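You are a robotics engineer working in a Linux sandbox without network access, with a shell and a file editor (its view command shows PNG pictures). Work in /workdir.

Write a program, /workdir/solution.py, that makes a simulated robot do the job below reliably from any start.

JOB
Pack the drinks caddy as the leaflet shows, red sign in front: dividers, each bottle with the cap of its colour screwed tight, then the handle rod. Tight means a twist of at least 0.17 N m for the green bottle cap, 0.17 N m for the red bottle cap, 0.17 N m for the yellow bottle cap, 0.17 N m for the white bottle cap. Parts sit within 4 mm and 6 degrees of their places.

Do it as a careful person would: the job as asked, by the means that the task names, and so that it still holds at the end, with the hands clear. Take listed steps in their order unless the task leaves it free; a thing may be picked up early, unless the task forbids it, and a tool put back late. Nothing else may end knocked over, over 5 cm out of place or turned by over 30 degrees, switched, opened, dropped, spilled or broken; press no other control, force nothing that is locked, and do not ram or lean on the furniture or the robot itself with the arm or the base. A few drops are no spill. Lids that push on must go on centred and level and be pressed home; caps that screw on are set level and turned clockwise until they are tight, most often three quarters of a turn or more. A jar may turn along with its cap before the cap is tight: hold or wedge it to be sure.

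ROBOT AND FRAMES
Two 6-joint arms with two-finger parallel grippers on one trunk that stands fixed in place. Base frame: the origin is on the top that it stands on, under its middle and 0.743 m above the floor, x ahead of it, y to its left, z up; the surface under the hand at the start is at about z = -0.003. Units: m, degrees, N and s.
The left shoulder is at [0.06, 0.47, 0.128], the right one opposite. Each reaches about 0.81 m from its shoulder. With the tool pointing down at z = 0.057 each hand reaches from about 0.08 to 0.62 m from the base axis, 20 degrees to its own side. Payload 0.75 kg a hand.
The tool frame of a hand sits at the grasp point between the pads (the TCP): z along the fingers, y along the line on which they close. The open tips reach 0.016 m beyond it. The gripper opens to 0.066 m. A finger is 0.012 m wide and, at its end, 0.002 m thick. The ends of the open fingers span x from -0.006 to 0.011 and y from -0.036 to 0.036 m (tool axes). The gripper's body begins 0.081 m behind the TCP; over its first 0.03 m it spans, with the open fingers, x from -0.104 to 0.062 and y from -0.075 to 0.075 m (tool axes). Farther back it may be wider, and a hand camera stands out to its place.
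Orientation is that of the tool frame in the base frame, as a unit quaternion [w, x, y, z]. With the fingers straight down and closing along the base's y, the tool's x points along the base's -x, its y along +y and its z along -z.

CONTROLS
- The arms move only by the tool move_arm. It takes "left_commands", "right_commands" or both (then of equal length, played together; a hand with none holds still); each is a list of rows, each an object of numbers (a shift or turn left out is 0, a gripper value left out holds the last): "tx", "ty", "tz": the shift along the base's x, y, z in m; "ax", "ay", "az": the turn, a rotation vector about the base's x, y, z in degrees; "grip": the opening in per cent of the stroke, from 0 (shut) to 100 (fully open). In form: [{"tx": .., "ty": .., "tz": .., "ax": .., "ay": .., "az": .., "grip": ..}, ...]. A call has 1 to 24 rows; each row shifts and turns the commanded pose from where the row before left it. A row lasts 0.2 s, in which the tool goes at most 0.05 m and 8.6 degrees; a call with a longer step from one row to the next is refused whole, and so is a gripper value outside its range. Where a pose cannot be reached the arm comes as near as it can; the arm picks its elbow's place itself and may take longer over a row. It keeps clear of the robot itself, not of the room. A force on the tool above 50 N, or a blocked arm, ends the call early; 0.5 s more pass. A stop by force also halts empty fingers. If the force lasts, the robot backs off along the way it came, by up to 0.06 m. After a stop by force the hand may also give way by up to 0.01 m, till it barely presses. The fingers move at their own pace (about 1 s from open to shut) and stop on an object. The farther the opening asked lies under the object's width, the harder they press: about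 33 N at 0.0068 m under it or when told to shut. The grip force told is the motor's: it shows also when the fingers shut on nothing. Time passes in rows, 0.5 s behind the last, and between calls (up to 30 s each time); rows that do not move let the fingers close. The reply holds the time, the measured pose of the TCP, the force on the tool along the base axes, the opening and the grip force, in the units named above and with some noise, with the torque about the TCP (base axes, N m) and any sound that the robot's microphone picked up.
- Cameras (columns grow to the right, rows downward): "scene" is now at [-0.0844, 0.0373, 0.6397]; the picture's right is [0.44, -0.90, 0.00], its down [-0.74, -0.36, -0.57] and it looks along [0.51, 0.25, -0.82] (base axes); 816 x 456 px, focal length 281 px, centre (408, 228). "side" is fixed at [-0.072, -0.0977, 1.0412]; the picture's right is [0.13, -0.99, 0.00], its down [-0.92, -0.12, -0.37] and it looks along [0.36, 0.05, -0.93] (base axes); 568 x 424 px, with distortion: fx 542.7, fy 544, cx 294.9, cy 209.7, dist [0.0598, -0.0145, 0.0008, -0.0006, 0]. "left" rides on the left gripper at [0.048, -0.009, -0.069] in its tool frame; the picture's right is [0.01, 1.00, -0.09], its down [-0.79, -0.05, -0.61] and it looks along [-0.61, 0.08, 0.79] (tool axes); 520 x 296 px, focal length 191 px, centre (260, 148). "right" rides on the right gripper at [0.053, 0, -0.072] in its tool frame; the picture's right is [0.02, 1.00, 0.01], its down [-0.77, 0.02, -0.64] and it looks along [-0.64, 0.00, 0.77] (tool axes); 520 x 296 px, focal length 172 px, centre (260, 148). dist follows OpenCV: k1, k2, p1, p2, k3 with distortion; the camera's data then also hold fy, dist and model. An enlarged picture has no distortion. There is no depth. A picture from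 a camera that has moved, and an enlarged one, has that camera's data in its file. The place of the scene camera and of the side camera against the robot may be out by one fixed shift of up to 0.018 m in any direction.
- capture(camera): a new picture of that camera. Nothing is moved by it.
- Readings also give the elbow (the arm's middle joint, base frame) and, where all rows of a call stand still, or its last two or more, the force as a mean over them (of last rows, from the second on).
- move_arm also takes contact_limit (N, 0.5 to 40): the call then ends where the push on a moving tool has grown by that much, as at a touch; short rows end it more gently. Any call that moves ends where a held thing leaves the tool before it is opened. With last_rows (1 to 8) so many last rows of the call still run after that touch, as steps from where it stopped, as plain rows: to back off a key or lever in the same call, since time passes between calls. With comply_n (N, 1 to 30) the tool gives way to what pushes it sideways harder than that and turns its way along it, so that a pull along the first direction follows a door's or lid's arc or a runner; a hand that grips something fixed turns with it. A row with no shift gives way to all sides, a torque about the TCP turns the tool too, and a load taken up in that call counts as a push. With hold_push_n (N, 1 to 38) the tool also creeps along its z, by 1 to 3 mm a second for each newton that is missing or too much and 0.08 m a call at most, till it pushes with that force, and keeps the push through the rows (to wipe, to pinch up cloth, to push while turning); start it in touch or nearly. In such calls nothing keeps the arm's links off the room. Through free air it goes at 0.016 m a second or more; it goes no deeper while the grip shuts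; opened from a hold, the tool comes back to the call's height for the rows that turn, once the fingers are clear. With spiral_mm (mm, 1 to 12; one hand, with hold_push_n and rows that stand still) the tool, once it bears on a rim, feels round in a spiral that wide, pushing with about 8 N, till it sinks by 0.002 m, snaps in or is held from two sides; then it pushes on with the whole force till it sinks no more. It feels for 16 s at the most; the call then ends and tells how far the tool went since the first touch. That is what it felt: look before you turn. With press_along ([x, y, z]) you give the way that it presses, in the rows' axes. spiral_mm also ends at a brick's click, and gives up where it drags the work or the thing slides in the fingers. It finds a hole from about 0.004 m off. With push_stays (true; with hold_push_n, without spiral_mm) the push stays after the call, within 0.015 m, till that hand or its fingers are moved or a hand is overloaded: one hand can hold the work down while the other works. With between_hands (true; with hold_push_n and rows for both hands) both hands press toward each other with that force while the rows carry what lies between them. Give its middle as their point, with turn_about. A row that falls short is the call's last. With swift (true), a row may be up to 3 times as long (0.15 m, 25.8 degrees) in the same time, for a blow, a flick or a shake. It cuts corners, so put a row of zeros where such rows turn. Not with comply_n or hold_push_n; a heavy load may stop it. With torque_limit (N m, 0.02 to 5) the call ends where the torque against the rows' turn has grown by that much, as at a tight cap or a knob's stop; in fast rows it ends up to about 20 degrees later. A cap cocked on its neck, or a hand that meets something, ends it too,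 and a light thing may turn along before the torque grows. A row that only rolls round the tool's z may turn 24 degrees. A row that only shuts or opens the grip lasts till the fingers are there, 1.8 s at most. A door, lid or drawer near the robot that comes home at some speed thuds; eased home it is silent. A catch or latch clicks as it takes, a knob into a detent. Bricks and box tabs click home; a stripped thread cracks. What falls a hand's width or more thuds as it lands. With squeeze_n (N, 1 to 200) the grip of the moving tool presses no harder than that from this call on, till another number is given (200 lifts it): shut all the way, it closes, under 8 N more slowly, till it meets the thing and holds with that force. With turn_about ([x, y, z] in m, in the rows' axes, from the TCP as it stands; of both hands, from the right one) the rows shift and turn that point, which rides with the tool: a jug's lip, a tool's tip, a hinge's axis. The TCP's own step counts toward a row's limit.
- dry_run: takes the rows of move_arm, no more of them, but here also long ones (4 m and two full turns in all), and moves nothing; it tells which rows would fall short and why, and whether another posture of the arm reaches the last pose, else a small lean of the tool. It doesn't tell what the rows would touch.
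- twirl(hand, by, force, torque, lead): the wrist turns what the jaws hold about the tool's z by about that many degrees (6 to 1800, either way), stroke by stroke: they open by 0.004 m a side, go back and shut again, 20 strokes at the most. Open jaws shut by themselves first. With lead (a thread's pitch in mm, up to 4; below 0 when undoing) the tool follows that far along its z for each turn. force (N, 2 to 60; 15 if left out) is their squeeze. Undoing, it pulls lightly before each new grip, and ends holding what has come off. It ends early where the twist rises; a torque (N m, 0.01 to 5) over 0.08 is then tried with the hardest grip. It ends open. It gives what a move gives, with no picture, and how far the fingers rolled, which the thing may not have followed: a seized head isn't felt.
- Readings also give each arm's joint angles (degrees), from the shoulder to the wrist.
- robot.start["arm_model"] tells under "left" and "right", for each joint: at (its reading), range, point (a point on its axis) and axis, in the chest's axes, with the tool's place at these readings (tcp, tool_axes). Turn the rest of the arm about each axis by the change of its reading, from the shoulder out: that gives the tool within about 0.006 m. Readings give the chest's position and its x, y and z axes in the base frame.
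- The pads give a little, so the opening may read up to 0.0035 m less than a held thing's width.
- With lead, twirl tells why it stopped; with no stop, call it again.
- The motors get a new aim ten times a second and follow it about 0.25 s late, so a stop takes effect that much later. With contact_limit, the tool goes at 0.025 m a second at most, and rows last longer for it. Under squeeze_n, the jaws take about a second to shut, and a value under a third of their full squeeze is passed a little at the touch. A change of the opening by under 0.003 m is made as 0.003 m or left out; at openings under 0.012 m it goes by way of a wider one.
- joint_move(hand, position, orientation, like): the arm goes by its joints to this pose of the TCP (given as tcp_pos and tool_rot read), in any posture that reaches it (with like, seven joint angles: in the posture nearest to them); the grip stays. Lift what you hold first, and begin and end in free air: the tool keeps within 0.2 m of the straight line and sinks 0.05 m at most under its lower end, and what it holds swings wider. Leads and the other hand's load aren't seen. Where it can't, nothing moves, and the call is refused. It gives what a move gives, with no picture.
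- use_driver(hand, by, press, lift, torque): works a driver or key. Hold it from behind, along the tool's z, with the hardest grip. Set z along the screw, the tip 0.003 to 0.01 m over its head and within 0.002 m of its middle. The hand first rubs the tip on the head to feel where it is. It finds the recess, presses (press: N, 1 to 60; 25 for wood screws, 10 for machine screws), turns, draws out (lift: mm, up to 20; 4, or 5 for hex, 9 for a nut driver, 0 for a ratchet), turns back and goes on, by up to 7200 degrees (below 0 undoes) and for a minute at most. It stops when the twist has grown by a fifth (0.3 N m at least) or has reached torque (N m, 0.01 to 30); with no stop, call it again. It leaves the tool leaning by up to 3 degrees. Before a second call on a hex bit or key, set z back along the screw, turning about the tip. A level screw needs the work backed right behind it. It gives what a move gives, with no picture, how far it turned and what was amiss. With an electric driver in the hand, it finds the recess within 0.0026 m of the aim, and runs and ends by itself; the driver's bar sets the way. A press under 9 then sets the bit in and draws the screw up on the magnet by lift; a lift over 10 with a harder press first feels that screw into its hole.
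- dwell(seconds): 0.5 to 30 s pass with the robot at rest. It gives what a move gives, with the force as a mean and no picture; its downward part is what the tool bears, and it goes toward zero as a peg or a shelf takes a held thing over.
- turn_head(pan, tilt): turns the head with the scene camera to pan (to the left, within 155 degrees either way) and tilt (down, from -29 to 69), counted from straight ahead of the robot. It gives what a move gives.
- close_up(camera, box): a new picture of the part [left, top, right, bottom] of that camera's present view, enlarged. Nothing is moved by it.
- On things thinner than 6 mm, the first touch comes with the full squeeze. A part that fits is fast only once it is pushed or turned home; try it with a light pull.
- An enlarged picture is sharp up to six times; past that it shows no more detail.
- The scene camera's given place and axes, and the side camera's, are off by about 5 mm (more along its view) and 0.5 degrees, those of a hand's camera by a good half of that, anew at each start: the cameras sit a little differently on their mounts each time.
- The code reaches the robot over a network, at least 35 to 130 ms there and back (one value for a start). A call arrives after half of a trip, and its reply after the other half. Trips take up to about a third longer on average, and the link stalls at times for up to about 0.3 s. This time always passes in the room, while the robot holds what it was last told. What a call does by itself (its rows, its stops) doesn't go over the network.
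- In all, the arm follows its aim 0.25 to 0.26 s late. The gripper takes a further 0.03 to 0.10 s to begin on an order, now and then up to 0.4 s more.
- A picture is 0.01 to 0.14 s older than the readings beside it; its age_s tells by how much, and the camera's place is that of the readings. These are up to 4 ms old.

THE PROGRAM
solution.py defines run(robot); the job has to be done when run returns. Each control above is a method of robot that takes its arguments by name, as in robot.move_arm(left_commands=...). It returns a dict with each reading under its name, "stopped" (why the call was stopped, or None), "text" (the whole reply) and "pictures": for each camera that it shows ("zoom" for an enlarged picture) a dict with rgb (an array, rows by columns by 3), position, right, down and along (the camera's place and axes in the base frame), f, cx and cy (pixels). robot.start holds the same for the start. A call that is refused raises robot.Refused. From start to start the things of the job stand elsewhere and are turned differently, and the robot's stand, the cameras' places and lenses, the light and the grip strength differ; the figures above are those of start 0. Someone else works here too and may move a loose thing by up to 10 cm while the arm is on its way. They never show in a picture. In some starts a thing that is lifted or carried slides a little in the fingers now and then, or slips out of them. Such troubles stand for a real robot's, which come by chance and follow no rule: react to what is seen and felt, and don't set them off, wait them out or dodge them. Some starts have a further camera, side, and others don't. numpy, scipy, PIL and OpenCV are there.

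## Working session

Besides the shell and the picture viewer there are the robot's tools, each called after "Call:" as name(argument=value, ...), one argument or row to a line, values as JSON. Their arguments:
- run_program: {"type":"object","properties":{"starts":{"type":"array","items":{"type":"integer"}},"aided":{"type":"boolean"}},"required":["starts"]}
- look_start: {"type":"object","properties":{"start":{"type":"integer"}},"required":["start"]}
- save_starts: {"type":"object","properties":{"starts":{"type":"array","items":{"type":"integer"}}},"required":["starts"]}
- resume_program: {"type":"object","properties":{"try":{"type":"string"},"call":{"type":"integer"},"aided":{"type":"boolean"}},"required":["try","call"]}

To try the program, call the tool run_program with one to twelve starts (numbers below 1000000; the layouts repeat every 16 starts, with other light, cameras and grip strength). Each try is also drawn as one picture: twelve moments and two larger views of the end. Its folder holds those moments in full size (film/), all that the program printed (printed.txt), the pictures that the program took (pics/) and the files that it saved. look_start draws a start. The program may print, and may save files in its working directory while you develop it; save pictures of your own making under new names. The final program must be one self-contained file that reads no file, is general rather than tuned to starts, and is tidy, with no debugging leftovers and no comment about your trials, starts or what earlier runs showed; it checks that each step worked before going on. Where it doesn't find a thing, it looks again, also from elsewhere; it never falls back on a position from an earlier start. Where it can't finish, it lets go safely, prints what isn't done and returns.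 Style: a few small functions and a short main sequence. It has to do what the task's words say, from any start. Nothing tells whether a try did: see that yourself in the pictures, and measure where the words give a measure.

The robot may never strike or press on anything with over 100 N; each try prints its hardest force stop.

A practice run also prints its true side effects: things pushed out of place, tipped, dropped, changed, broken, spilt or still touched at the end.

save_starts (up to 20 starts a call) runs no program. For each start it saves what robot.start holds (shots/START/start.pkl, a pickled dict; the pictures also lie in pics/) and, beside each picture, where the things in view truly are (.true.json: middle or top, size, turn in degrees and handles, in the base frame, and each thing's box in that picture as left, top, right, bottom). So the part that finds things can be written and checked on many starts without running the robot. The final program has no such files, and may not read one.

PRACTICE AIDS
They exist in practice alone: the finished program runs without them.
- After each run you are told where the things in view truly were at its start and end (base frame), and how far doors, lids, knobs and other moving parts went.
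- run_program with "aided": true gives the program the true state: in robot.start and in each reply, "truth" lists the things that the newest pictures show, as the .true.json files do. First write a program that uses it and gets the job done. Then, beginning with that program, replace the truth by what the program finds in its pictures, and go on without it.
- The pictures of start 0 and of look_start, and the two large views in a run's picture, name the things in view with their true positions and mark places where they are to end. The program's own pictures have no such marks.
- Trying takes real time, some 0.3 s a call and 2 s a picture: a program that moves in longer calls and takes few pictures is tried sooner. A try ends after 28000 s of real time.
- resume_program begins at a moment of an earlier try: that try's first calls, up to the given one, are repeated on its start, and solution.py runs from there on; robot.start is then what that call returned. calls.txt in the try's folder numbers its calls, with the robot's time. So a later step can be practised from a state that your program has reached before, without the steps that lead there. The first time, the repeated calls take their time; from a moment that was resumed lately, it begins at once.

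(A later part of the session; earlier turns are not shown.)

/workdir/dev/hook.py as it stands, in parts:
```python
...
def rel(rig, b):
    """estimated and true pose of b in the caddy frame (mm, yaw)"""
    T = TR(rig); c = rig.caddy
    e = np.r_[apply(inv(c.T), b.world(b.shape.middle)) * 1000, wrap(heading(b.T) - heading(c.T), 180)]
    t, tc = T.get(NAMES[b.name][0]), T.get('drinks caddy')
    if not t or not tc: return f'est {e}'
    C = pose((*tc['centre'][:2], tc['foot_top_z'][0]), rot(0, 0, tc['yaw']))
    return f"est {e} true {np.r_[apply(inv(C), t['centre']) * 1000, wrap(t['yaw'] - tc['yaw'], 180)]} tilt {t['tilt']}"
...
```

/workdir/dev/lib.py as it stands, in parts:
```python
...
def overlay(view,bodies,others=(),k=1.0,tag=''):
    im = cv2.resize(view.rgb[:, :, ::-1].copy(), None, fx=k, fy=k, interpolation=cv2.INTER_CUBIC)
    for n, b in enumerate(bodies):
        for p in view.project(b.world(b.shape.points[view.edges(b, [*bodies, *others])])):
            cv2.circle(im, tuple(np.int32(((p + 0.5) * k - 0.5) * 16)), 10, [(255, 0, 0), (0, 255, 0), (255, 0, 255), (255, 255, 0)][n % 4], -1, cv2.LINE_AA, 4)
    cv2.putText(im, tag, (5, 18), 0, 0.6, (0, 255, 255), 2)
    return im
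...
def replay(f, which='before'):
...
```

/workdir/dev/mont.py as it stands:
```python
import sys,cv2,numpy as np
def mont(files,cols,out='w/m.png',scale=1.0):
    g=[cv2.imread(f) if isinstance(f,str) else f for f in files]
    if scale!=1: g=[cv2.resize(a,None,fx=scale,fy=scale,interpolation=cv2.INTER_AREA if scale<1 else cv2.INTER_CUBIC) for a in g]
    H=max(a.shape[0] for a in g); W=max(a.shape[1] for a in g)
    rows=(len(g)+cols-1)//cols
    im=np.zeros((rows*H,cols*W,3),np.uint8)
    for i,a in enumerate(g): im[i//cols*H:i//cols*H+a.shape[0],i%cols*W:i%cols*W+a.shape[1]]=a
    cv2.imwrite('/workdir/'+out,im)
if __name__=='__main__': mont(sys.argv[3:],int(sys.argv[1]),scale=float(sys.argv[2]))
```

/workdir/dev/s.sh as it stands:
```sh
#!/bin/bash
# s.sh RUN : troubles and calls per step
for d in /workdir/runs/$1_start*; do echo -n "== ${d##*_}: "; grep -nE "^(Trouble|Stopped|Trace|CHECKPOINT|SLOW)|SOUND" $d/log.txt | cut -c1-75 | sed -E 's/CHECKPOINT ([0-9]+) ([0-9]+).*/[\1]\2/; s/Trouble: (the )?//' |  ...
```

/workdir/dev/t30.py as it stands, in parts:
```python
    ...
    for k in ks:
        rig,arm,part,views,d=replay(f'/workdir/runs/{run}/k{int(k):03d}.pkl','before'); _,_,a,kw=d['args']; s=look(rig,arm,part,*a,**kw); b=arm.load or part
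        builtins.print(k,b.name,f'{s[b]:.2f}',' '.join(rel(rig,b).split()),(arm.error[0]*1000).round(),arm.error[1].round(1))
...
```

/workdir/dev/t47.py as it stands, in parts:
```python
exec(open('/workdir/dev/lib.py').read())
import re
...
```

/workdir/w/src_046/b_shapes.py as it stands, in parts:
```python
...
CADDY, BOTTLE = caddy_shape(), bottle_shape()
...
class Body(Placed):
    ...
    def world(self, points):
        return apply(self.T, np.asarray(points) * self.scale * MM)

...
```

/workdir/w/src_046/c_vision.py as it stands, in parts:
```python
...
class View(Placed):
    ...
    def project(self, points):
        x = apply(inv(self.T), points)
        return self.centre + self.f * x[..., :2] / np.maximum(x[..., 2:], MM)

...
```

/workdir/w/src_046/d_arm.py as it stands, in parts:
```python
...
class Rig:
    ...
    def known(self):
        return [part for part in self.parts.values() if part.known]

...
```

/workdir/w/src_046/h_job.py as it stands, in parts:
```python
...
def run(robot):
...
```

Call:
run_program(
  starts=[48,49,50,51,52,53,54,55,56,57,58,59],
  aided=true,
)

```text
start 48: the program ran to its end; ended at 1839 s after 1883 calls; force stops 0; side effects: none; picture: runs/046_start48/film.png
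truly, at the start (base frame, m): drinks caddy middle [0.231, -0.067, 0.096], turned -118.0 degrees; long pale divider middle [0.345, 0.263, 0.04], turned -127.0 degrees; short dark divider middle [0.341, 0.192, 0.04], turned 177.0 degrees; cane juice bottle middle [0.503, -0.119, 0.065], turned 55.0 degrees; rose drink bottle middle [0.494, -0.048, 0.065], turned -9.0 degrees; turmeric drink bottle middle [0.416, -0.023, 0.065], turned -97.0 degrees; coconut milk bottle middle [0.413, -0.117, 0.065], turned 61.0 degrees; handle rod middle [0.349, 0.334, 0.025], turned 177.0 degrees; green bottle cap middle [0.314, 0.108, 0.016], turned 149.0 degrees; red bottle cap middle [0.423, 0.136, 0.016], turned 68.0 degrees; yellow bottle cap middle [0.364, 0.12, 0.016], turned -163.0 degrees; white bottle cap middle [0.254, 0.117, 0.016], turned 6.0 degrees; divider board middle [0.343, 0.228, 0.01], turned -3.0 degrees; bottle tray middle [0.454, -0.08, 0.004], turned -99.0 degrees; leaflet middle [0.659, -0.225, 0.128], turned -91.0 degrees; packed snack box middle [0.689, 0.19, 0.228], turned -88.0 degrees
truly, at the end (base frame, m): drinks caddy middle [0.185, -0.042, 0.096], turned -90.0 degrees; long pale divider middle [0.185, -0.041, 0.037], turned -90.0 degrees; short dark divider middle [0.185, -0.042, 0.037], turned -180.0 degrees; cane juice bottle middle [0.161, -0.01, 0.067], turned 91.0 degrees; rose drink bottle middle [0.159, -0.072, 0.067], turned -89.0 degrees; turmeric drink bottle middle [0.212, -0.012, 0.067], turned -93.0 degrees; coconut milk bottle middle [0.212, -0.072, 0.067], turned -91.0 degrees; handle rod middle [0.186, -0.04, 0.177], turned 90.0 degrees; green bottle cap middle [0.161, -0.01, 0.124], turned -13.0 degrees; red bottle cap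 middle [0.159, -0.072, 0.124], turned -62.0 degrees; yellow bottle cap middle [0.212, -0.012, 0.124], turned -162.0 degrees; white bottle cap middle [0.212, -0.072, 0.124], turned -111.0 degrees; divider board middle [0.342, 0.231, 0.01], turned -4.0 degrees; red checked towel middle [0.082, -0.682, 0.019], its own corners [[0.181, -0.636, 0.007], [0.108, -0.709, -0.002], [-0.016, -0.765, -0.002], [0.119, -0.631, 0.016]], 20% lying open

start 49: the program ran to its end; ended at 2038 s after 1929 calls; force stops 0; side effects: none; picture: runs/046_start49/film.png
truly, at the start (base frame, m): drinks caddy middle [0.206, -0.065, 0.099], turned -76.0 degrees; long pale divider middle [0.256, 0.25, 0.041], turned -47.0 degrees; short dark divider middle [0.27, 0.174, 0.041], turned -178.0 degrees; cane juice bottle middle [0.45, -0.132, 0.066], turned -124.0 degrees; rose drink bottle middle [0.432, -0.022, 0.066], turned 8.0 degrees; turmeric drink bottle middle [0.366, -0.117, 0.066], turned 117.0 degrees; coconut milk bottle middle [0.364, -0.042, 0.066], turned -84.0 degrees; handle rod middle [0.263, 0.323, 0.025], turned -178.0 degrees; green bottle cap middle [0.308, 0.107, 0.015], turned 113.0 degrees; red bottle cap middle [0.252, 0.109, 0.015], turned -36.0 degrees; yellow bottle cap middle [0.192, 0.106, 0.015], turned 157.0 degrees; white bottle cap middle [0.374, 0.1, 0.015], turned -162.0 degrees; divider board middle [0.268, 0.211, 0.009], turned 2.0 degrees; bottle tray middle [0.406, -0.09, 0.002], turned -82.0 degrees; packed snack box middle [0.616, 0.211, 0.23], turned -96.0 degrees; packed snack box middle [0.627, 0.208, 0.17], turned -98.0 degrees
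truly, at the end (base frame, m): drinks caddy middle [0.179, -0.038, 0.099], turned -89.0 degrees; long pale divider middle [0.178, -0.037, 0.038], turned -89.0 degrees; short dark divider middle [0.178, -0.037, 0.038], turned -179.0 degrees; cane juice bottle middle [0.152, -0.006, 0.069], turned -88.0 degrees; rose drink bottle middle [0.15, -0.071, 0.069], turned -92.0 degrees; turmeric drink bottle middle [0.205, -0.005, 0.069], turned -91.0 degrees; coconut milk bottle middle [0.209, -0.07, 0.069], turned 91.0 degrees; handle rod middle [0.179, -0.039, 0.184], turned -89.0 degrees; green bottle cap middle [0.152, -0.006, 0.129], turned 31.0 degrees; red bottle cap middle [0.15, -0.071, 0.129], turned -87.0 degrees; yellow bottle cap middle [0.205, -0.005, 0.129], turned -84.0 degrees; white bottle cap middle [0.209, -0.07, 0.129], turned -136.0 degrees; divider board middle [0.268, 0.215, 0.009], turned 2.0 degrees

start 50: the program ran to its end; ended at 1851 s after 1834 calls; force stops 0; side effects: none; picture: runs/046_start50/film.png
truly, at the start (base frame, m): drinks caddy middle [0.189, -0.062, 0.089], turned -85.0 degrees; long pale divider middle [0.262, 0.282, 0.034], turned 177.0 degrees; short dark divider middle [0.264, 0.192, 0.034], turned 74.0 degrees; cane juice bottle middle [0.369, -0.019, 0.058], turned -98.0 degrees; rose drink bottle middle [0.411, -0.107, 0.058], turned -123.0 degrees; turmeric drink bottle middle [0.43, -0.035, 0.058], turned 15.0 degrees; coconut milk bottle middle [0.351, -0.1, 0.058], turned -97.0 degrees; handle rod middle [0.268, 0.336, 0.018], turned 175.0 degrees; green bottle cap middle [0.336, 0.138, 0.01], turned 173.0 degrees; red bottle cap middle [0.164, 0.118, 0.01], turned -10.0 degrees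; yellow bottle cap middle [0.221, 0.127, 0.01], turned 142.0 degrees; white bottle cap middle [0.275, 0.122, 0.01], turned -66.0 degrees; bottle tray middle [0.396, -0.064, -0.003], turned -97.0 degrees; divider board middle [0.258, 0.23, 0.004], turned -5.0 degrees; packed snack box middle [0.594, 0.236, 0.213], turned -81.0 degrees; packed snack box middle [0.604, 0.236, 0.162], turned -83.0 degrees
truly, at the end (base frame, m): drinks caddy middle [0.193, -0.039, 0.089], turned -90.0 degrees; long pale divider middle [0.193, -0.039, 0.031], turned 90.0 degrees; short dark divider middle [0.193, -0.04, 0.031], turned 180.0 degrees; cane juice bottle middle [0.168, -0.008, 0.06], turned -91.0 degrees; rose drink bottle middle [0.166, -0.069, 0.06], turned 90.0 degrees; turmeric drink bottle middle [0.219, -0.009, 0.06], turned 87.0 degrees; coconut milk bottle middle [0.22, -0.071, 0.06], turned 87.0 degrees; handle rod middle [0.193, -0.039, 0.169], turned 90.0 degrees; green bottle cap middle [0.168, -0.008, 0.117], turned 108.0 degrees; red bottle cap middle [0.166, -0.069, 0.117], turned -7.0 degrees; yellow bottle cap middle [0.219, -0.009, 0.117], turned -160.0 degrees; white bottle cap middle [0.22, -0.071, 0.117], turned 81.0 degrees; divider board middle [0.258, 0.231, 0.004], turned -5.0 degrees

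start 51: the program ran to its end; ended at 2063 s after 1925 calls; force stops 0; side effects: none; picture: runs/046_start51/film.png
truly, at the start (base frame, m): drinks caddy middle [0.187, -0.064, 0.101], turned -112.0 degrees; long pale divider middle [0.318, 0.244, 0.043], turned -146.0 degrees; short dark divider middle [0.311, 0.169, 0.043], turned 75.0 degrees; cane juice bottle middle [0.458, -0.074, 0.068], turned -7.0 degrees; rose drink bottle middle [0.342, -0.13, 0.068], turned 112.0 degrees; turmeric drink bottle middle [0.363, -0.047, 0.068], turned -143.0 degrees; coconut milk bottle middle [0.427, -0.15, 0.068], turned 130.0 degrees; handle rod middle [0.31, 0.316, 0.027], turned 175.0 degrees; green bottle cap middle [0.391, 0.135, 0.017], turned -135.0 degrees; red bottle cap middle [0.207, 0.113, 0.017], turned 113.0 degrees; yellow bottle cap middle [0.267, 0.074, 0.017], turned 172.0 degrees; white bottle cap middle [0.321, 0.09, 0.017], turned 0.0 degrees; divider board middle [0.301, 0.204, 0.011], turned -5.0 degrees; bottle tray middle [0.403, -0.091, 0.004], turned -99.0 degrees; packed snack box middle [0.643, 0.174, 0.22], turned -92.0 degrees; packed snack box middle [0.654, 0.171, 0.168], turned -95.0 degrees
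truly, at the end (base frame, m): drinks caddy middle [0.189, -0.04, 0.101], turned -90.0 degrees; long pale divider middle [0.188, -0.039, 0.04], turned 90.0 degrees; short dark divider middle [0.188, -0.04, 0.04], turned 1.0 degrees; cane juice bottle middle [0.162, -0.007, 0.071], turned 91.0 degrees; rose drink bottle middle [0.161, -0.073, 0.071], turned -89.0 degrees; turmeric drink bottle middle [0.217, -0.006, 0.071], turned -90.0 degrees; coconut milk bottle middle [0.217, -0.074, 0.071], turned -93.0 degrees; handle rod middle [0.189, -0.038, 0.187], turned 90.0 degrees; green bottle cap middle [0.162, -0.007, 0.131], turned 100.0 degrees; red bottle cap middle [0.161, -0.073, 0.131], turned -117.0 degrees; yellow bottle cap middle [0.217, -0.006, 0.131], turned 151.0 degrees; white bottle cap middle [0.217, -0.074, 0.131], turned 161.0 degrees; divider board middle [0.301, 0.205, 0.011], turned -5.0 degrees

start 52: the program ran to its end; ended at 1913 s after 1944 calls; force stops 0; side effects: none; picture: runs/046_start52/film.png
truly, at the start (base frame, m): drinks caddy middle [0.233, -0.001, 0.087], turned -91.0 degrees; long pale divider middle [0.252, 0.296, 0.036], turned -174.0 degrees; short dark divider middle [0.258, 0.231, 0.036], turned 99.0 degrees; cane juice bottle middle [0.393, -0.082, 0.058], turned 5.0 degrees; rose drink bottle middle [0.454, -0.054, 0.058], turned 38.0 degrees; turmeric drink bottle middle [0.484, 0.011, 0.058], turned -94.0 degrees; coconut milk bottle middle [0.389, 0.022, 0.058], turned -129.0 degrees; handle rod middle [0.221, 0.353, 0.019], turned -6.0 degrees; green bottle cap middle [0.2, 0.137, 0.013], turned -11.0 degrees; red bottle cap middle [0.33, 0.201, 0.013], turned -7.0 degrees; yellow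 bottle cap middle [0.29, 0.168, 0.013], turned -68.0 degrees; white bottle cap middle [0.248, 0.151, 0.013], turned 42.0 degrees; divider board middle [0.255, 0.263, 0.008], turned 6.0 degrees; bottle tray middle [0.425, -0.018, 0.002], turned -85.0 degrees; packed snack box middle [0.616, 0.277, 0.228], turned -68.0 degrees; packed snack box middle [0.627, 0.278, 0.17], turned -71.0 degrees
truly, at the end (base frame, m): drinks caddy middle [0.184, -0.034, 0.087], turned -91.0 degrees; long pale divider middle [0.184, -0.034, 0.033], turned 89.0 degrees; short dark divider middle [0.184, -0.033, 0.033], turned -1.0 degrees; cane juice bottle middle [0.16, -0.005, 0.06], turned 88.0 degrees; rose drink bottle middle [0.16, -0.061, 0.06], turned -88.0 degrees; turmeric drink bottle middle [0.209, -0.004, 0.06], turned -91.0 degrees; coconut milk bottle middle [0.21, -0.064, 0.06], turned 89.0 degrees; handle rod middle [0.184, -0.034, 0.161], turned 89.0 degrees; green bottle cap middle [0.16, -0.005, 0.113], turned 168.0 degrees; red bottle cap middle [0.16, -0.061, 0.113], turned -12.0 degrees; yellow bottle cap middle [0.209, -0.004, 0.113], turned -177.0 degrees; white bottle cap middle [0.21, -0.064, 0.113], turned 131.0 degrees; divider board middle [0.254, 0.267, 0.008], turned 6.0 degrees

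start 53: the program ran to its end; ended at 2102 s after 2144 calls; force stops 0; side effects: none; picture: runs/046_start53/film.png
truly, at the start (base frame, m): drinks caddy middle [0.208, -0.042, 0.082], turned -23.0 degrees; long pale divider middle [0.24, 0.285, 0.032], turned -172.0 degrees; short dark divider middle [0.255, 0.202, 0.032], turned 141.0 degrees; cane juice bottle middle [0.362, 0.011, 0.054], turned -91.0 degrees; rose drink bottle middle [0.373, -0.065, 0.054], turned -62.0 degrees; turmeric drink bottle middle [0.438, -0.001, 0.054], turned -149.0 degrees; coconut milk bottle middle [0.455, -0.089, 0.054], turned -1.0 degrees; handle rod middle [0.257, 0.332, 0.018], turned 179.0 degrees; green bottle cap middle [0.226, 0.156, 0.01], turned 124.0 degrees; red bottle cap middle [0.322, 0.122, 0.01], turned 93.0 degrees; yellow bottle cap middle [0.173, 0.135, 0.01], turned -76.0 degrees; white bottle cap middle [0.277, 0.117, 0.01], turned 100.0 degrees; bottle tray middle [0.403, -0.032, -0.001], turned -91.0 degrees; packed snack box middle [0.591, 0.257, 0.219], turned -85.0 degrees; divider board middle [0.256, 0.235, 0.004], turned -1.0 degrees; packed snack box middle [0.601, 0.255, 0.165], turned -88.0 degrees
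truly, at the end (base frame, m): drinks caddy middle [0.19, -0.045, 0.082], turned -90.0 degrees; long pale divider middle [0.19, -0.045, 0.029], turned 90.0 degrees; short dark divider middle [0.19, -0.045, 0.029], turned 0.0 degrees; cane juice bottle middle [0.167, -0.016, 0.056], turned -89.0 degrees; rose drink bottle middle [0.168, -0.074, 0.056], turned 91.0 degrees; turmeric drink bottle middle [0.212, -0.018, 0.056], turned -90.0 degrees; coconut milk bottle middle [0.215, -0.075, 0.056], turned -92.0 degrees; handle rod middle [0.19, -0.045, 0.156], turned -90.0 degrees; green bottle cap middle [0.167, -0.016, 0.108], turned -159.0 degrees; red bottle cap middle [0.168, -0.074, 0.108], turned 81.0 degrees; yellow bottle cap middle [0.212, -0.018, 0.108], turned -30.0 degrees; white bottle cap middle [0.215, -0.075, 0.108], turned 113.0 degrees; divider board middle [0.256, 0.235, 0.004], turned -1.0 degrees

start 54: the program ran to its end; ended at 2182 s after 2075 calls; force stops 0; side effects: none; picture: runs/046_start54/film.png
truly, at the start (base frame, m): drinks caddy middle [0.229, -0.027, 0.093], turned 142.0 degrees; long pale divider middle [0.324, 0.283, 0.038], turned 40.0 degrees; short dark divider middle [0.31, 0.208, 0.038], turned 179.0 degrees; cane juice bottle middle [0.417, -0.087, 0.062], turned 93.0 degrees; rose drink bottle middle [0.487, 0.006, 0.062], turned -83.0 degrees; turmeric drink bottle middle [0.429, -0.008, 0.062], turned 89.0 degrees; coconut milk bottle middle [0.484, -0.078, 0.062], turned -154.0 degrees; handle rod middle [0.311, 0.351, 0.022], turned 179.0 degrees; green bottle cap middle [0.216, 0.149, 0.013], turned -88.0 degrees; red bottle cap middle [0.27, 0.148, 0.013], turned 130.0 degrees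; yellow bottle cap middle [0.394, 0.112, 0.013], turned 39.0 degrees; white bottle cap middle [0.341, 0.147, 0.013], turned -55.0 degrees; bottle tray middle [0.455, -0.045, 0.001], turned -87.0 degrees; divider board middle [0.31, 0.244, 0.007], turned -1.0 degrees; leaflet middle [0.663, -0.128, 0.13], turned -86.0 degrees; packed snack box middle [0.639, 0.24, 0.218], turned -87.0 degrees
truly, at the end (base frame, m): drinks caddy middle [0.188, -0.046, 0.093], turned -89.0 degrees; long pale divider middle [0.188, -0.046, 0.035], turned 91.0 degrees; short dark divider middle [0.188, -0.046, 0.035], turned -179.0 degrees; cane juice bottle middle [0.163, -0.015, 0.064], turned 92.0 degrees; rose drink bottle middle [0.163, -0.078, 0.064], turned -86.0 degrees; turmeric drink bottle middle [0.214, -0.015, 0.064], turned 89.0 degrees; coconut milk bottle middle [0.216, -0.077, 0.064], turned 88.0 degrees; handle rod middle [0.188, -0.045, 0.174], turned 91.0 degrees; green bottle cap middle [0.163, -0.015, 0.122], turned 21.0 degrees; red bottle cap middle [0.163, -0.078, 0.122], turned -100.0 degrees; yellow bottle cap middle [0.214, -0.015, 0.122], turned -47.0 degrees; white bottle cap middle [0.216, -0.077, 0.122], turned 158.0 degrees; divider board middle [0.314, 0.245, 0.007], turned 0.0 degrees

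start 55: the program ran to its end; ended at 1973 s after 2083 calls; force stops 0; side effects: none; picture: runs/046_start55/film.png
truly, at the start (base frame, m): drinks caddy middle [0.163, -0.04, 0.092], turned -57.0 degrees; long pale divider middle [0.249, 0.29, 0.04], turned -180.0 degrees; short dark divider middle [0.25, 0.224, 0.04], turned -180.0 degrees; cane juice bottle middle [0.417, -0.046, 0.064], turned -55.0 degrees; rose drink bottle middle [0.394, -0.103, 0.064], turned -8.0 degrees; turmeric drink bottle middle [0.332, -0.007, 0.064], turned -74.0 degrees; coconut milk bottle middle [0.317, -0.087, 0.064], turned 61.0 degrees; handle rod middle [0.249, 0.357, 0.026], turned -180.0 degrees; green bottle cap middle [0.348, 0.153, 0.018], turned 126.0 degrees; red bottle cap middle [0.297, 0.149, 0.018], turned -78.0 degrees; yellow bottle cap middle [0.146, 0.153, 0.018], turned -176.0 degrees; white bottle cap middle [0.221, 0.17, 0.018], turned -70.0 degrees; divider board middle [0.25, 0.257, 0.012], turned 0.0 degrees; packed snack box middle [0.571, 0.265, 0.229], turned -76.0 degrees; packed snack box middle [0.581, 0.265, 0.173], turned -79.0 degrees; bottle tray middle [0.366, -0.061, 0.007], turned -96.0 degrees
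truly, at the end (base frame, m): drinks caddy middle [0.182, 0.007, 0.092], turned -91.0 degrees; long pale divider middle [0.181, 0.007, 0.037], turned 89.0 degrees; short dark divider middle [0.182, 0.007, 0.037], turned 179.0 degrees; cane juice bottle middle [0.158, 0.036, 0.065], turned -91.0 degrees; rose drink bottle middle [0.159, -0.023, 0.065], turned -89.0 degrees; turmeric drink bottle middle [0.208, 0.036, 0.065], turned -92.0 degrees; coconut milk bottle middle [0.207, -0.023, 0.065], turned -94.0 degrees; handle rod middle [0.182, 0.009, 0.167], turned -91.0 degrees; green bottle cap middle [0.158, 0.036, 0.119], turned 1.0 degrees; red bottle cap middle [0.159, -0.023, 0.119], turned -74.0 degrees; yellow bottle cap middle [0.208, 0.036, 0.119], turned 109.0 degrees; white bottle cap middle [0.207, -0.023, 0.119], turned -10.0 degrees; divider board middle [0.249, 0.258, 0.012], turned 0.0 degrees; bottle tray middle [0.366, -0.061, 0.007], turned -96.0 degrees

start 56: the program ran to its end; ended at 2045 s after 2062 calls; force stops 0; side effects: none; picture: runs/046_start56/film.png
truly, at the start (base frame, m): drinks caddy middle [0.196, -0.048, 0.092], turned -76.0 degrees; long pale divider middle [0.292, 0.277, 0.04], turned 0.0 degrees; short dark divider middle [0.293, 0.211, 0.04], turned -31.0 degrees; cane juice bottle middle [0.395, -0.1, 0.063], turned 86.0 degrees; rose drink bottle middle [0.489, -0.092, 0.063], turned 28.0 degrees; turmeric drink bottle middle [0.488, -0.018, 0.063], turned 91.0 degrees; coconut milk bottle middle [0.391, -0.035, 0.063], turned -94.0 degrees; handle rod middle [0.291, 0.344, 0.025], turned 1.0 degrees; green bottle cap middle [0.316, 0.152, 0.017], turned 86.0 degrees; red bottle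 cap middle [0.274, 0.127, 0.017], turned 117.0 degrees; yellow bottle cap middle [0.362, 0.155, 0.017], turned 17.0 degrees; white bottle cap middle [0.219, 0.154, 0.017], turned 134.0 degrees; divider board middle [0.292, 0.244, 0.011], turned 1.0 degrees; bottle tray middle [0.431, -0.062, 0.006], turned -88.0 degrees; packed snack box middle [0.65, 0.257, 0.224], turned -85.0 degrees; leaflet middle [0.643, -0.135, 0.131], turned -87.0 degrees
truly, at the end (base frame, m): drinks caddy middle [0.185, -0.042, 0.092], turned -87.0 degrees; long pale divider middle [0.184, -0.042, 0.037], turned -87.0 degrees; short dark divider middle [0.184, -0.042, 0.037], turned -177.0 degrees; cane juice bottle middle [0.159, -0.016, 0.064], turned 93.0 degrees; rose drink bottle middle [0.162, -0.072, 0.064], turned -86.0 degrees; turmeric drink bottle middle [0.208, -0.012, 0.064], turned 92.0 degrees; coconut milk bottle middle [0.213, -0.071, 0.064], turned 91.0 degrees; handle rod middle [0.185, -0.042, 0.168], turned -87.0 degrees; green bottle cap middle [0.159, -0.016, 0.118], turned -92.0 degrees; red bottle cap middle [0.162, -0.072, 0.118], turned -177.0 degrees; yellow bottle cap middle [0.208, -0.012, 0.118], turned -150.0 degrees; white bottle cap middle [0.213, -0.071, 0.118], turned -16.0 degrees; divider board middle [0.29, 0.251, 0.011], turned 0.0 degrees

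start 57: the program ran to its end; ended at 1946 s after 1865 calls; force stops 0; side effects: none; picture: runs/046_start57/film.png
truly, at the start (base frame, m): drinks caddy middle [0.261, -0.075, 0.089], turned -69.0 degrees; long pale divider middle [0.268, 0.274, 0.034], turned -172.0 degrees; short dark divider middle [0.287, 0.207, 0.034], turned 57.0 degrees; cane juice bottle middle [0.402, -0.073, 0.058], turned 122.0 degrees; rose drink bottle middle [0.456, 0.002, 0.058], turned 123.0 degrees; turmeric drink bottle middle [0.475, -0.059, 0.058], turned 17.0 degrees; coconut milk bottle middle [0.373, 0.007, 0.058], turned -154.0 degrees; handle rod middle [0.258, 0.343, 0.019], turned -172.0 degrees; green bottle cap middle [0.363, 0.131, 0.01], turned 151.0 degrees; red bottle cap middle [0.216, 0.107, 0.01], turned -2.0 degrees; yellow bottle cap middle [0.315, 0.128, 0.01], turned -70.0 degrees; white bottle cap middle [0.261, 0.132, 0.01], turned 160.0 degrees; divider board middle [0.273, 0.239, 0.004], turned 8.0 degrees; bottle tray middle [0.419, -0.032, -0.002], turned -75.0 degrees; packed snack box middle [0.614, 0.277, 0.216], turned -97.0 degrees; packed snack box middle [0.624, 0.274, 0.163], turned -100.0 degrees
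truly, at the end (base frame, m): drinks caddy middle [0.189, -0.043, 0.089], turned -90.0 degrees; long pale divider middle [0.189, -0.042, 0.031], turned 90.0 degrees; short dark divider middle [0.188, -0.043, 0.031], turned 1.0 degrees; cane juice bottle middle [0.164, -0.01, 0.06], turned 91.0 degrees; rose drink bottle middle [0.162, -0.072, 0.06], turned -88.0 degrees; turmeric drink bottle middle [0.213, -0.01, 0.06], turned 90.0 degrees; coconut milk bottle middle [0.216, -0.074, 0.06], turned 87.0 degrees; handle rod middle [0.189, -0.041, 0.168], turned -90.0 degrees; green bottle cap middle [0.164, -0.01, 0.117], turned -169.0 degrees; red bottle cap middle [0.162, -0.072, 0.117], turned 97.0 degrees; yellow bottle cap middle [0.213, -0.01, 0.117], turned -69.0 degrees; white bottle cap middle [0.216, -0.074, 0.117], turned 78.0 degrees; divider board middle [0.272, 0.241, 0.004], turned 8.0 degrees

start 58: the program ran to its end; ended at 1870 s after 1925 calls; force stops 0; side effects: none; picture: runs/046_start58/film.png
truly, at the start (base frame, m): drinks caddy middle [0.203, -0.024, 0.086], turned -71.0 degrees; long pale divider middle [0.282, 0.245, 0.035], turned 179.0 degrees; short dark divider middle [0.277, 0.198, 0.035], turned -142.0 degrees; cane juice bottle middle [0.447, -0.032, 0.058], turned -78.0 degrees; rose drink bottle middle [0.376, -0.027, 0.058], turned 79.0 degrees; turmeric drink bottle middle [0.465, -0.104, 0.058], turned -163.0 degrees; coconut milk bottle middle [0.379, -0.104, 0.058], turned 104.0 degrees; handle rod middle [0.264, 0.323, 0.021], turned 180.0 degrees; green bottle cap middle [0.192, 0.109, 0.013], turned -88.0 degrees; red bottle cap middle [0.348, 0.147, 0.013], turned 40.0 degrees;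 yellow bottle cap middle [0.295, 0.153, 0.013], turned -81.0 degrees; white bottle cap middle [0.257, 0.11, 0.013], turned -53.0 degrees; divider board middle [0.263, 0.226, 0.007], turned 0.0 degrees; bottle tray middle [0.429, -0.074, 0.003], turned -85.0 degrees; packed snack box middle [0.618, 0.268, 0.22], turned -86.0 degrees; packed snack box middle [0.629, 0.267, 0.168], turned -88.0 degrees
truly, at the end (base frame, m): drinks caddy middle [0.191, -0.04, 0.086], turned -94.0 degrees; long pale divider middle [0.191, -0.039, 0.032], turned -94.0 degrees; short dark divider middle [0.191, -0.04, 0.032], turned 177.0 degrees; cane juice bottle middle [0.168, -0.009, 0.059], turned -94.0 degrees; rose drink bottle middle [0.165, -0.066, 0.059], turned -91.0 degrees; turmeric drink bottle middle [0.219, -0.014, 0.059], turned -96.0 degrees; coconut milk bottle middle [0.215, -0.07, 0.059], turned -97.0 degrees; handle rod middle [0.191, -0.039, 0.16], turned -94.0 degrees; green bottle cap middle [0.168, -0.009, 0.112], turned 74.0 degrees; red bottle cap middle [0.165, -0.066, 0.112], turned -23.0 degrees; yellow bottle cap middle [0.219, -0.014, 0.112], turned -172.0 degrees; white bottle cap middle [0.215, -0.07, 0.112], turned -104.0 degrees; divider board middle [0.263, 0.228, 0.007], turned -1.0 degrees

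start 59: the program ran to its end; ended at 2089 s after 1960 calls; force stops 0; side effects: none; picture: runs/046_start59/film.png
truly, at the start (base frame, m): drinks caddy middle [0.199, -0.02, 0.095], turned -109.0 degrees; long pale divider middle [0.298, 0.272, 0.041], turned -169.0 degrees; short dark divider middle [0.297, 0.227, 0.041], turned 158.0 degrees; cane juice bottle middle [0.366, 0.001, 0.065], turned -3.0 degrees; rose drink bottle middle [0.369, -0.081, 0.065], turned -175.0 degrees; turmeric drink bottle middle [0.455, -0.053, 0.065], turned -11.0 degrees; coconut milk bottle middle [0.458, 0.029, 0.065], turned 133.0 degrees; handle rod middle [0.281, 0.364, 0.026], turned -173.0 degrees; green bottle cap middle [0.269, 0.177, 0.018], turned -125.0 degrees; red bottle cap middle [0.243, 0.131, 0.018], turned -35.0 degrees; yellow bottle cap middle [0.342, 0.143, 0.018], turned -44.0 degrees; white bottle cap middle [0.369, 0.182, 0.018], turned 98.0 degrees; bottle tray middle [0.425, -0.022, 0.006], turned -87.0 degrees; divider board middle [0.293, 0.261, 0.012], turned 7.0 degrees; packed snack box middle [0.611, 0.271, 0.233], turned -82.0 degrees; packed snack box middle [0.623, 0.27, 0.174], turned -84.0 degrees
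truly, at the end (base frame, m): drinks caddy middle [0.182, -0.04, 0.095], turned -93.0 degrees; long pale divider middle [0.182, -0.04, 0.038], turned 87.0 degrees; short dark divider middle [0.182, -0.04, 0.038], turned -3.0 degrees; cane juice bottle middle [0.158, -0.008, 0.067], turned -92.0 degrees; rose drink bottle middle [0.155, -0.069, 0.067], turned 88.0 degrees; turmeric drink bottle middle [0.209, -0.012, 0.067], turned 87.0 degrees; coconut milk bottle middle [0.208, -0.072, 0.067], turned 85.0 degrees; handle rod middle [0.183, -0.039, 0.174], turned 87.0 degrees; green bottle cap middle [0.158, -0.008, 0.123], turned 177.0 degrees; red bottle cap middle [0.155, -0.069, 0.123], turned 37.0 degrees; yellow bottle cap middle [0.209, -0.012, 0.123], turned 53.0 degrees; white bottle cap middle [0.208, -0.072, 0.123], turned -99.0 degrees; divider board middle [0.293, 0.263, 0.012], turned 7.0 degrees
```

```bash
cd /workdir && dev/s.sh 046 | sed -E 's/[0-9]+:\[[0-9]+\][0-9]+ ([0-9]+:\[[0-9]+\][0-9]+ )*([0-9]+:\[[0-9]+\][0-9]+ )/\2/g'; ls runs/046_start48 | grep -vE "^(v|k)[0-9]|cp_"; ls runs/046_start48/film | tail -5
```

```text
== start48: 22:caddy does not face the front. 500:[20]1877 
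== start49: 503:[20]1923 
== start50: 148:[6]412 158:stopped in row 4 (right hand): the held thing left the tool; t 465:[20]1828 
== start51: 23:caddy does not face the front. 430:[19]1668 479:rod is not centred. 499:rod is not centred. 517:[20]1919 
== start52: 474:[19]1778 482:fingers missed the rod. 531:[20]1938 
== start53: 146:[6]407 154:fingers missed the white bottle. 473:[19]1910 527:rod is not centred. 545:rod is not centred. 563:[20]2138 
== start54: 96:[4]267 112:fingers missed the red bottle. 122:fingers missed the red bottle. 131:fingers missed the red bottle. 140:fingers missed the red bottle. 150:fingers missed the red bottle. 583:[20]2069 
== start55: 413:[19]1682 508:rod is not centred. 550:rod is not centred. 588:[20]2077 
== start56: 94:[4]257 103:fingers missed the red bottle. 255:[10]714 263:left arm does not reach that far. 266:left arm does not reach that far. 271:left arm does not reach that far. 588:[20]2056 
== start57: 94:[4]261 110:fingers missed the red bottle. 134:[5]377 144:stopped in row 1 (right hand): the held thing left the tool; t 510:[20]1859 
== start58: 491:[20]1919 
== start59: 170:[7]481 175:green cap is not as expected. 498:[20]1954 
calls.txt
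film
film.png
log.txt
pics
printed.txt
solution.py
07_826s.png
08_1017s.png
09_1252s.png
10_1540s.png
11_1839s.png
```

```bash
cd /workdir && f(){ sed -n "$2p" runs/046_start$1/log.txt | sed -E 's/feed (True|False) .*\|(.*\|.*)/feed \1 ..\2/' | cut -c1-140; echo; }; f 54 97,160; f 57 95,111; f 56 95,104;  f 53 147,155
```

```text
choose red bottle 0.35 right at [  0.     0.   129.63] z [ 0.18 -0.68 -0.71] x [-0.68 -0.18 -0.71] 0.3s
choose red bottle 0.98 right at [  0.     0.   129.63] z [ 0.18 -0.68 -0.71] x [-0.18  0.68 -0.71] 0.7s
#272 v69 look right red bottle 0.51 ALL0.52  corr [1.17 1.26 4.07] [ 0.83  0.48 -0.39] 2s
choose red bottle 1.03 right at [  0.     0.   129.63] z [ 0.18 -0.68 -0.71] x [-0.18  0.68 -0.71] 0.2s
#274 v70 look right red bottle 0.55 ALL0.49  corr [ 1.45  0.83 -1.21] [-0.9   0.38  0.31] 3s
   #279 feed True .. 2.4,0.2,-2.4 F4.6 | -0.9,1.5,-0.1 F4.8 turn [-0.09  0.32  0.06]
settle 1 [-0.9 -0.4  0.9] from [-0.9  1.5 -0.1 -0.1  0.3  0.1]
grip 25.2
   #297 feed False .. -1.0,0.1,-23.8 F2.6 | -0.8,-0.1,-23.7 F11.6 turn [ 0.13  0.13 -0.29]
choose red bottle 1.11 right at [  0.     0.   127.46] z [-0.26  0.   -0.97] x [-0.   -0.97  0.26] 0.3s
#304 v71 look right red bottle 0.50  corr [-3.25 -2.4   0.01] [ 0.23 -1.21  0.2 ] 2s
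choose red bottle 1.15 right at [  0.     0.   127.46] z [-0.26  0.   -0.97] x [-0.   -0.97  0.26] 1.1s
#306 v72 look right red bottle 0.48 ALL0.53  corr [3.5  0.74 1.22] [-0.95  1.18  0.18] 3s
   #311 feed True .. -1.0,0.5,-2.9 F1.2 | 0.8,-0.9,-0.1 F1.9 turn [-0.05  0.23 -0.05]
grip 30.1
Trouble: the fingers missed the red bottle.
#321 v73 caddy [187.63 -34.26  -7.5 ] -90.3 moved [-0.34  0.31  0.03] [ 0.04 -0.13 -0.06] ([0.189, -0.037, 0.093], -90.0)
choose red bottle 1.12 right at [  0.     0.   127.46] z [ 0.22  0.13 -0.97] x [-0.48  0.84 -0.26] 1.0s
choose red bottle 1.12 right at [  0.     0.   127.46] z [ 0.22  0.13 -0.97] x [-0.48  0.84 -0.26] 1.2s
#324 v74 look right red bottle 0.52 ALL0.53  corr [-6.7  -4.23 -1.6 ] [ 1.14 -0.95 -0.75] 4s
choose red bottle 1.15 right at [  0.     0.   127.46] z [ 0.22  0.13 -0.97] x [-0.48  0.84 -0.26] 0.8s
#326 v75 look right red bottle 0.49 ALL0.52  corr [ 0.31 -0.18 -1.54] [ 0.16 -0.11 -0.38] 1s
   #331 feed True .. 2.0,-0.1,-5.3 F2.1 | 1.6,-1.0,1.4 F2.4 turn [ 0.12 -0.03 -0.38]
settle 1 [0.2 0.4 1.8] from [ 1.6 -1.   1.4  0.1 -0.  -0.4]
grip 31.7
Trouble: the fingers missed the red bottle.
#339 v76 caddy [187.72 -34.16  -7.47] -90.3 moved [0.09 0.11 0.04] [ 0.02 -0.05 -0.  ] ([0.189, -0.037, 0.093], -90.0)
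choose red bottle 1.07 right at [  0.     0.   127.46] z [ 0.26 -0.   -0.97] x [-0.01 -0.97  0.25] 1.4s
choose red bottle 1.07 right at [  0.     0.   127.46] z [ 0.26 -0.   -0.97] x [-0.01 -0.97  0.25] 1.2s
#342 v77 look right red bottle 0.46  corr [7.58 3.26 6.05] [-1.12  1.1   0.83] 3s
choose red bottle 1.15 right at [  0.     0.   127.46] z [ 0.26 -0.   -0.97] x [-0.01 -0.97  0.25] 1.2s
#344 v78 look right red bottle 0.55 ALL0.57  corr [-4.08 -0.82  0.61] [-0.67 -1.9   0.36] 1s
   #350 feed True .. 0.3,0.2,-2.5 F3.8 | -0.4,-0.7,1.4 F1.8 turn [-0.08 -0.21 -0.07]
grip 30.1
Trouble: the fingers missed the red bottle.
#359 v79 caddy [187.73 -34.15  -7.43] -90.2 moved [0.01 0.01 0.04] [ 0.   -0.02  0.01] ([0.189, -0.037, 0.093], -90.0)
choose red bottle 0.92 right at [  0.     0.   127.46] z [-0.13 -0.22 -0.97] x [ 0.83 -0.49  0.26] 1.2s
choose red bottle 0.94 right at [  0.     0.   127.46] z [-0.13 -0.22 -0.97] x [ 0.83 -0.49  0.26] 1.6s
#362 v80 look right red bottle 0.49 ALL0.50  corr [-3.26  2.93 -2.37] [ 0.85 -0.22 -0.13] 2s
choose red bottle 0.98 right at [  0.     0.   127.46] z [-0.13 -0.22 -0.97] x [ 0.83 -0.49  0.26] 0.4s
#364 v81 look right red bottle 0.47 ALL0.50  corr [-0.93 -0.34  0.74] [ 0.14 -0.89  0.07] 1s
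   #370 feed True .. -0.2,-1.7,-3.7 F3.2 | -0.4,0.7,0.4 F1.7 turn [ 0.   -0.17  0.29]
grip 33.5
Trouble: the fingers missed the red bottle.
#377 v82 caddy [187.74 -34.14  -7.39] -90.2 moved [0.   0.   0.04] [ 0.   -0.01  0.01] ([0.189, -0.037, 0.093], -90.0)
choose red bottle 0.85 right at [  0.     0.   127.46] z [ 0.13  0.22 -0.97] x [ 0.83 -0.49  0.26] 0.6s
choose red bottle 0.87 right at [  0.     0.   127.46] z [ 0.13  0.22 -0.97] x [ 0.83 -0.49  0.26] 0.4s
#381 v83 look right red bottle 0.49 ALL0.52  corr [-1.95  7.09  4.39] [-1.66  0.82  0.11] 4s
choose red bottle 0.98 right at [  0.     0.   127.46] z [ 0.13  0.22 -0.97] x [ 0.83 -0.49  0.26] 0.8s
#383 v84 look right red bottle 0.57 ALL0.57  corr [ 1.36 -5.05 -1.41] [ 1.09 -0.81 -0.03] 3s
   #389 feed True .. -0.2,-0.1,-2.1 F2.9 | -0.7,-1.4,0.6 F4.1 turn [-0.35 -0.05 -0.24]
   #390 MOVED red bottle 6 5 0 -6 0
grip 32.3
Trouble: the fingers missed the red bottle.
#398 v85 caddy [187.72 -34.14  -7.37] -90.2 moved [-0.02  0.01  0.03] [ 0.   -0.   -0.01] ([0.189, -0.037, 0.093], -90.0)
choose red bottle 0.77 right at [  0.     0.   127.46] z [ 0.22  0.13 -0.97] x [-0.48  0.84 -0.26] 1.3s
choose red bottle 0.77 right at [  0.     0.   127.46] z [ 0.22  0.13 -0.97] x [-0.48  0.84 -0.26] 0.8s
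#401 v86 look right red bottle 0.53 ALL0.52  corr [ 0.18 -6.99 -4.71] [ 1.07  1.75 -0.85] 4s
choose red bottle 1.07 right at [  0.     0.   127.46] z [-0.25 -0.07 -0.97] x [-0.24  0.94 -0.26] 1.6s
#404 v87 look right red bottle 0.59  corr [10.62  1.72 -2.12] [0.16 1.22 0.96] 6s
   #409 feed True .. -1.5,-0.2,-5.3 F2.0 | 1.1,0.2,0.1 F1.8 turn [-0.29  0.29 -0.09]
grip 25.2
#419 v89 look right caddy 0.63 load 0.57 est [ 47.03 -80.35 167.62  -2.51] true [ 47. -79. 163.  -3.] tilt 2 corr [-8.57  4.82  1.18] [-0.78
   #423 feed True .. 5.9,3.9,2.4 F-0.1 | -1.9,-1.0,-4.0 F2.0 turn [-0.65  0.06  0.04]

choose red bottle 0.47 right at [  0.     0.   122.97] z [-0.   -0.5  -0.87] x [-0.87  0.   -0.5 ] 0.2s
choose red bottle 1.06 right at [  0.     0.   122.97] z [ 0.25 -0.43 -0.87] x [-0.43  0.75 -0.5 ] 0.3s
#266 v69 look right red bottle 0.57  corr [-0.97  2.42 -0.54] [-0.33  0.11  0.28] 3s
choose red bottle 1.09 right at [  0.     0.   122.97] z [ 0.25 -0.43 -0.87] x [-0.43  0.75 -0.5 ] 1.0s
#268 v70 look right red bottle 0.57 ALL0.52  corr [-0.71 -0.34 -0.11] [ 0.42 -0.35  0.16] 3s
   #273 feed True .. -0.1,1.5,-5.2 F4.3 | -1.1,-1.4,-1.8 F0.8 turn [-0.3   0.43  0.02]
settle 2 [ 0.9 -1.5 -0.3] from [-1.1 -1.4 -1.8 -0.3  0.4  0. ]
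grip 26.2
   #290 feed False .. -0.3,-1.0,-24.8 F1.2 | -0.1,-0.0,-21.4 F6.0 turn [-0.18 -0.08  0.08]
choose red bottle 1.12 right at [  0.     0.   121.93] z [-0.26  0.   -0.97] x [ 0.   -0.97  0.25] 1.0s
#297 v71 look right red bottle 0.46  corr [0.05 0.88 2.7 ] [-0.25  0.31 -0.32] 4s
choose red bottle 1.15 right at [  0.     0.   121.93] z [-0.26  0.   -0.97] x [ 0.   -0.97  0.25] 1.4s
#299 v72 look right red bottle 0.53  corr [ 1.9  -1.43  1.06] [ 0.53 -0.29  0.75] 1s
   #305 feed True .. 0.3,-0.4,-4.2 F3.1 | 0.7,-0.1,0.2 F2.7 turn [-0.05  0.39  0.06]
grip 31.1
Trouble: the fingers missed the red bottle.
#314 v73 caddy [185.96 -39.83  -6.27] -89.8 moved [-0.02 -0.01 -0.  ] [ 0.11 -0.04  0.08] ([0.189, -0.041, 0.089], -90.0)

choose red bottle 0.79 right at [  0.     0.   118.39] z [ 0.26 -0.   -0.97] x [ 0.01 -0.96  0.26] 0.5s
choose red bottle 0.79 right at [  0.     0.   118.39] z [ 0.26 -0.   -0.97] x [ 0.01 -0.96  0.26] 0.5s
#263 v69 look right red bottle 0.48  corr [-2.96 -0.41  4.93] [-1.96 -1.79 -0.01] 2s
choose red bottle 0.97 right at [  0.     0.   118.39] z [ 0.26 -0.   -0.97] x [ 0.01 -0.96  0.26] 0.3s
#265 v70 look right red bottle 0.59  corr [ 2.05 -1.13  0.11] [ 0.24 -0.5   0.23] 3s
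   #271 feed True .. 0.9,-0.5,-4.2 F1.8 | -1.1,-2.4,-0.6 F2.2 turn [-0.44  0.32  0.08]
settle 6 [ 0.4 -0.2  3.5] from [-1.1 -2.4 -0.6 -0.4  0.3  0.1]
grip 29.9
Trouble: the fingers missed the red bottle.
#286 v71 caddy [187.63 -36.79  -4.99] -90.0 moved [ 0.48 -0.41  0.06] [-0.09  0.14 -0.24] ([0.179, -0.033, 0.092], -90.0)

choose white bottle 1.07 right at [  0.     0.   113.62] z [ 0.26 -0.   -0.97] x [ 0.01 -0.96  0.26] 0.3s
choose white bottle 1.07 right at [  0.     0.   113.62] z [ 0.26 -0.   -0.97] x [ 0.01 -0.96  0.26] 0.7s
#416 v109 look right white bottle 0.58  corr [1.44 2.66 7.9 ] [-2.71  1.24 -0.69] 1s
choose white bottle 1.15 right at [  0.     0.   113.62] z [ 0.26 -0.   -0.97] x [ 0.01 -0.96  0.26] 0.3s
#418 v110 look right white bottle 0.56 ALL0.56  corr [-0.69  0.37 -0.11] [-0.78 -0.46  1.61] 2s
   #426 feed True .. 1.1,-0.3,-4.9 F2.1 | 0.1,-0.1,1.2 F2.2 turn [-0.11  0.11 -0.19]
grip 30.0
Trouble: the fingers missed the white bottle.
#435 v111 caddy [185.26 -37.44  -8.11] -89.7 moved [ 0.4  -0.33  0.  ] [-0.02 -0.06 -0.13] ([0.193, -0.037, 0.082], -90.0)
```

```bash
cd /workdir && cat > dev/t48.py <<'EOF'
exec(open('/workdir/dev/lib.py').read())
ims=[]
for a in sys.argv[1:]:
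    run,*ks=a.split(':')
    for k in ks:
        rig,arm,part,views,d=replay(f'runs/{run}/k{int(k):03d}.pkl','after'); v=views[0]
        uv=v.project(part.world((0,0,105)) if part.shape is BOTTLE else part.world(part.shape.middle))*3
        im=overlay(v,[part],rig.known(),3); im=cv2.getRectSubPix(im,(400,400),tuple(map(float,uv))); cv2.putText(im,f'{run[-2:]}:{k}',(5,18),0,0.6,(0,255,255),2)
        ims.append(im); print(a,k,rel(rig,part),'arm',arm.error[0]*1000)
while len(ims)%3: ims.append(0*ims[0])
cv2.imwrite('w/m.png',np.vstack([np.hstack(ims[i:i+3]) for i in range(0,len(ims),3)]))
EOF
python3 dev/t48.py 046_start54:72:75:81:87 046_start57:72 046_start53:110
```

```text
046_start54:72:75:81:87 72 est [216.64 116.14  58.34 -87.62] true [214. 112.  63. -88.] tilt 0 arm [ 3.18 -1.65  6.42]
046_start54:72:75:81:87 75 est [217.94 112.96  62.19 -88.75] true [213. 111.  63. -88.] tilt 0 arm [-3.22 -6.06  3.28]
046_start54:72:75:81:87 81 est [213.46 112.81  61.17 -86.68] true [213. 111.  63. -87.] tilt 0 arm [-3.91 -1.02  8.31]
046_start54:72:75:81:87 87 est [214.69 121.87  63.25  88.74] true [209. 117.  63.  86.] tilt 0 arm [ 6.3  -4.26  4.46]
046_start57:72 72 est [215.18 114.3   57.7   89.39] true [215. 113.  62.  89.] tilt 0 arm [-2.29  0.59  5.37]
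046_start53:110 110 est [ 54.02 261.16  62.51  89.36] true [ 52. 262.  62.  89.] tilt 0 arm [-7.04  3.95  1.16]
```

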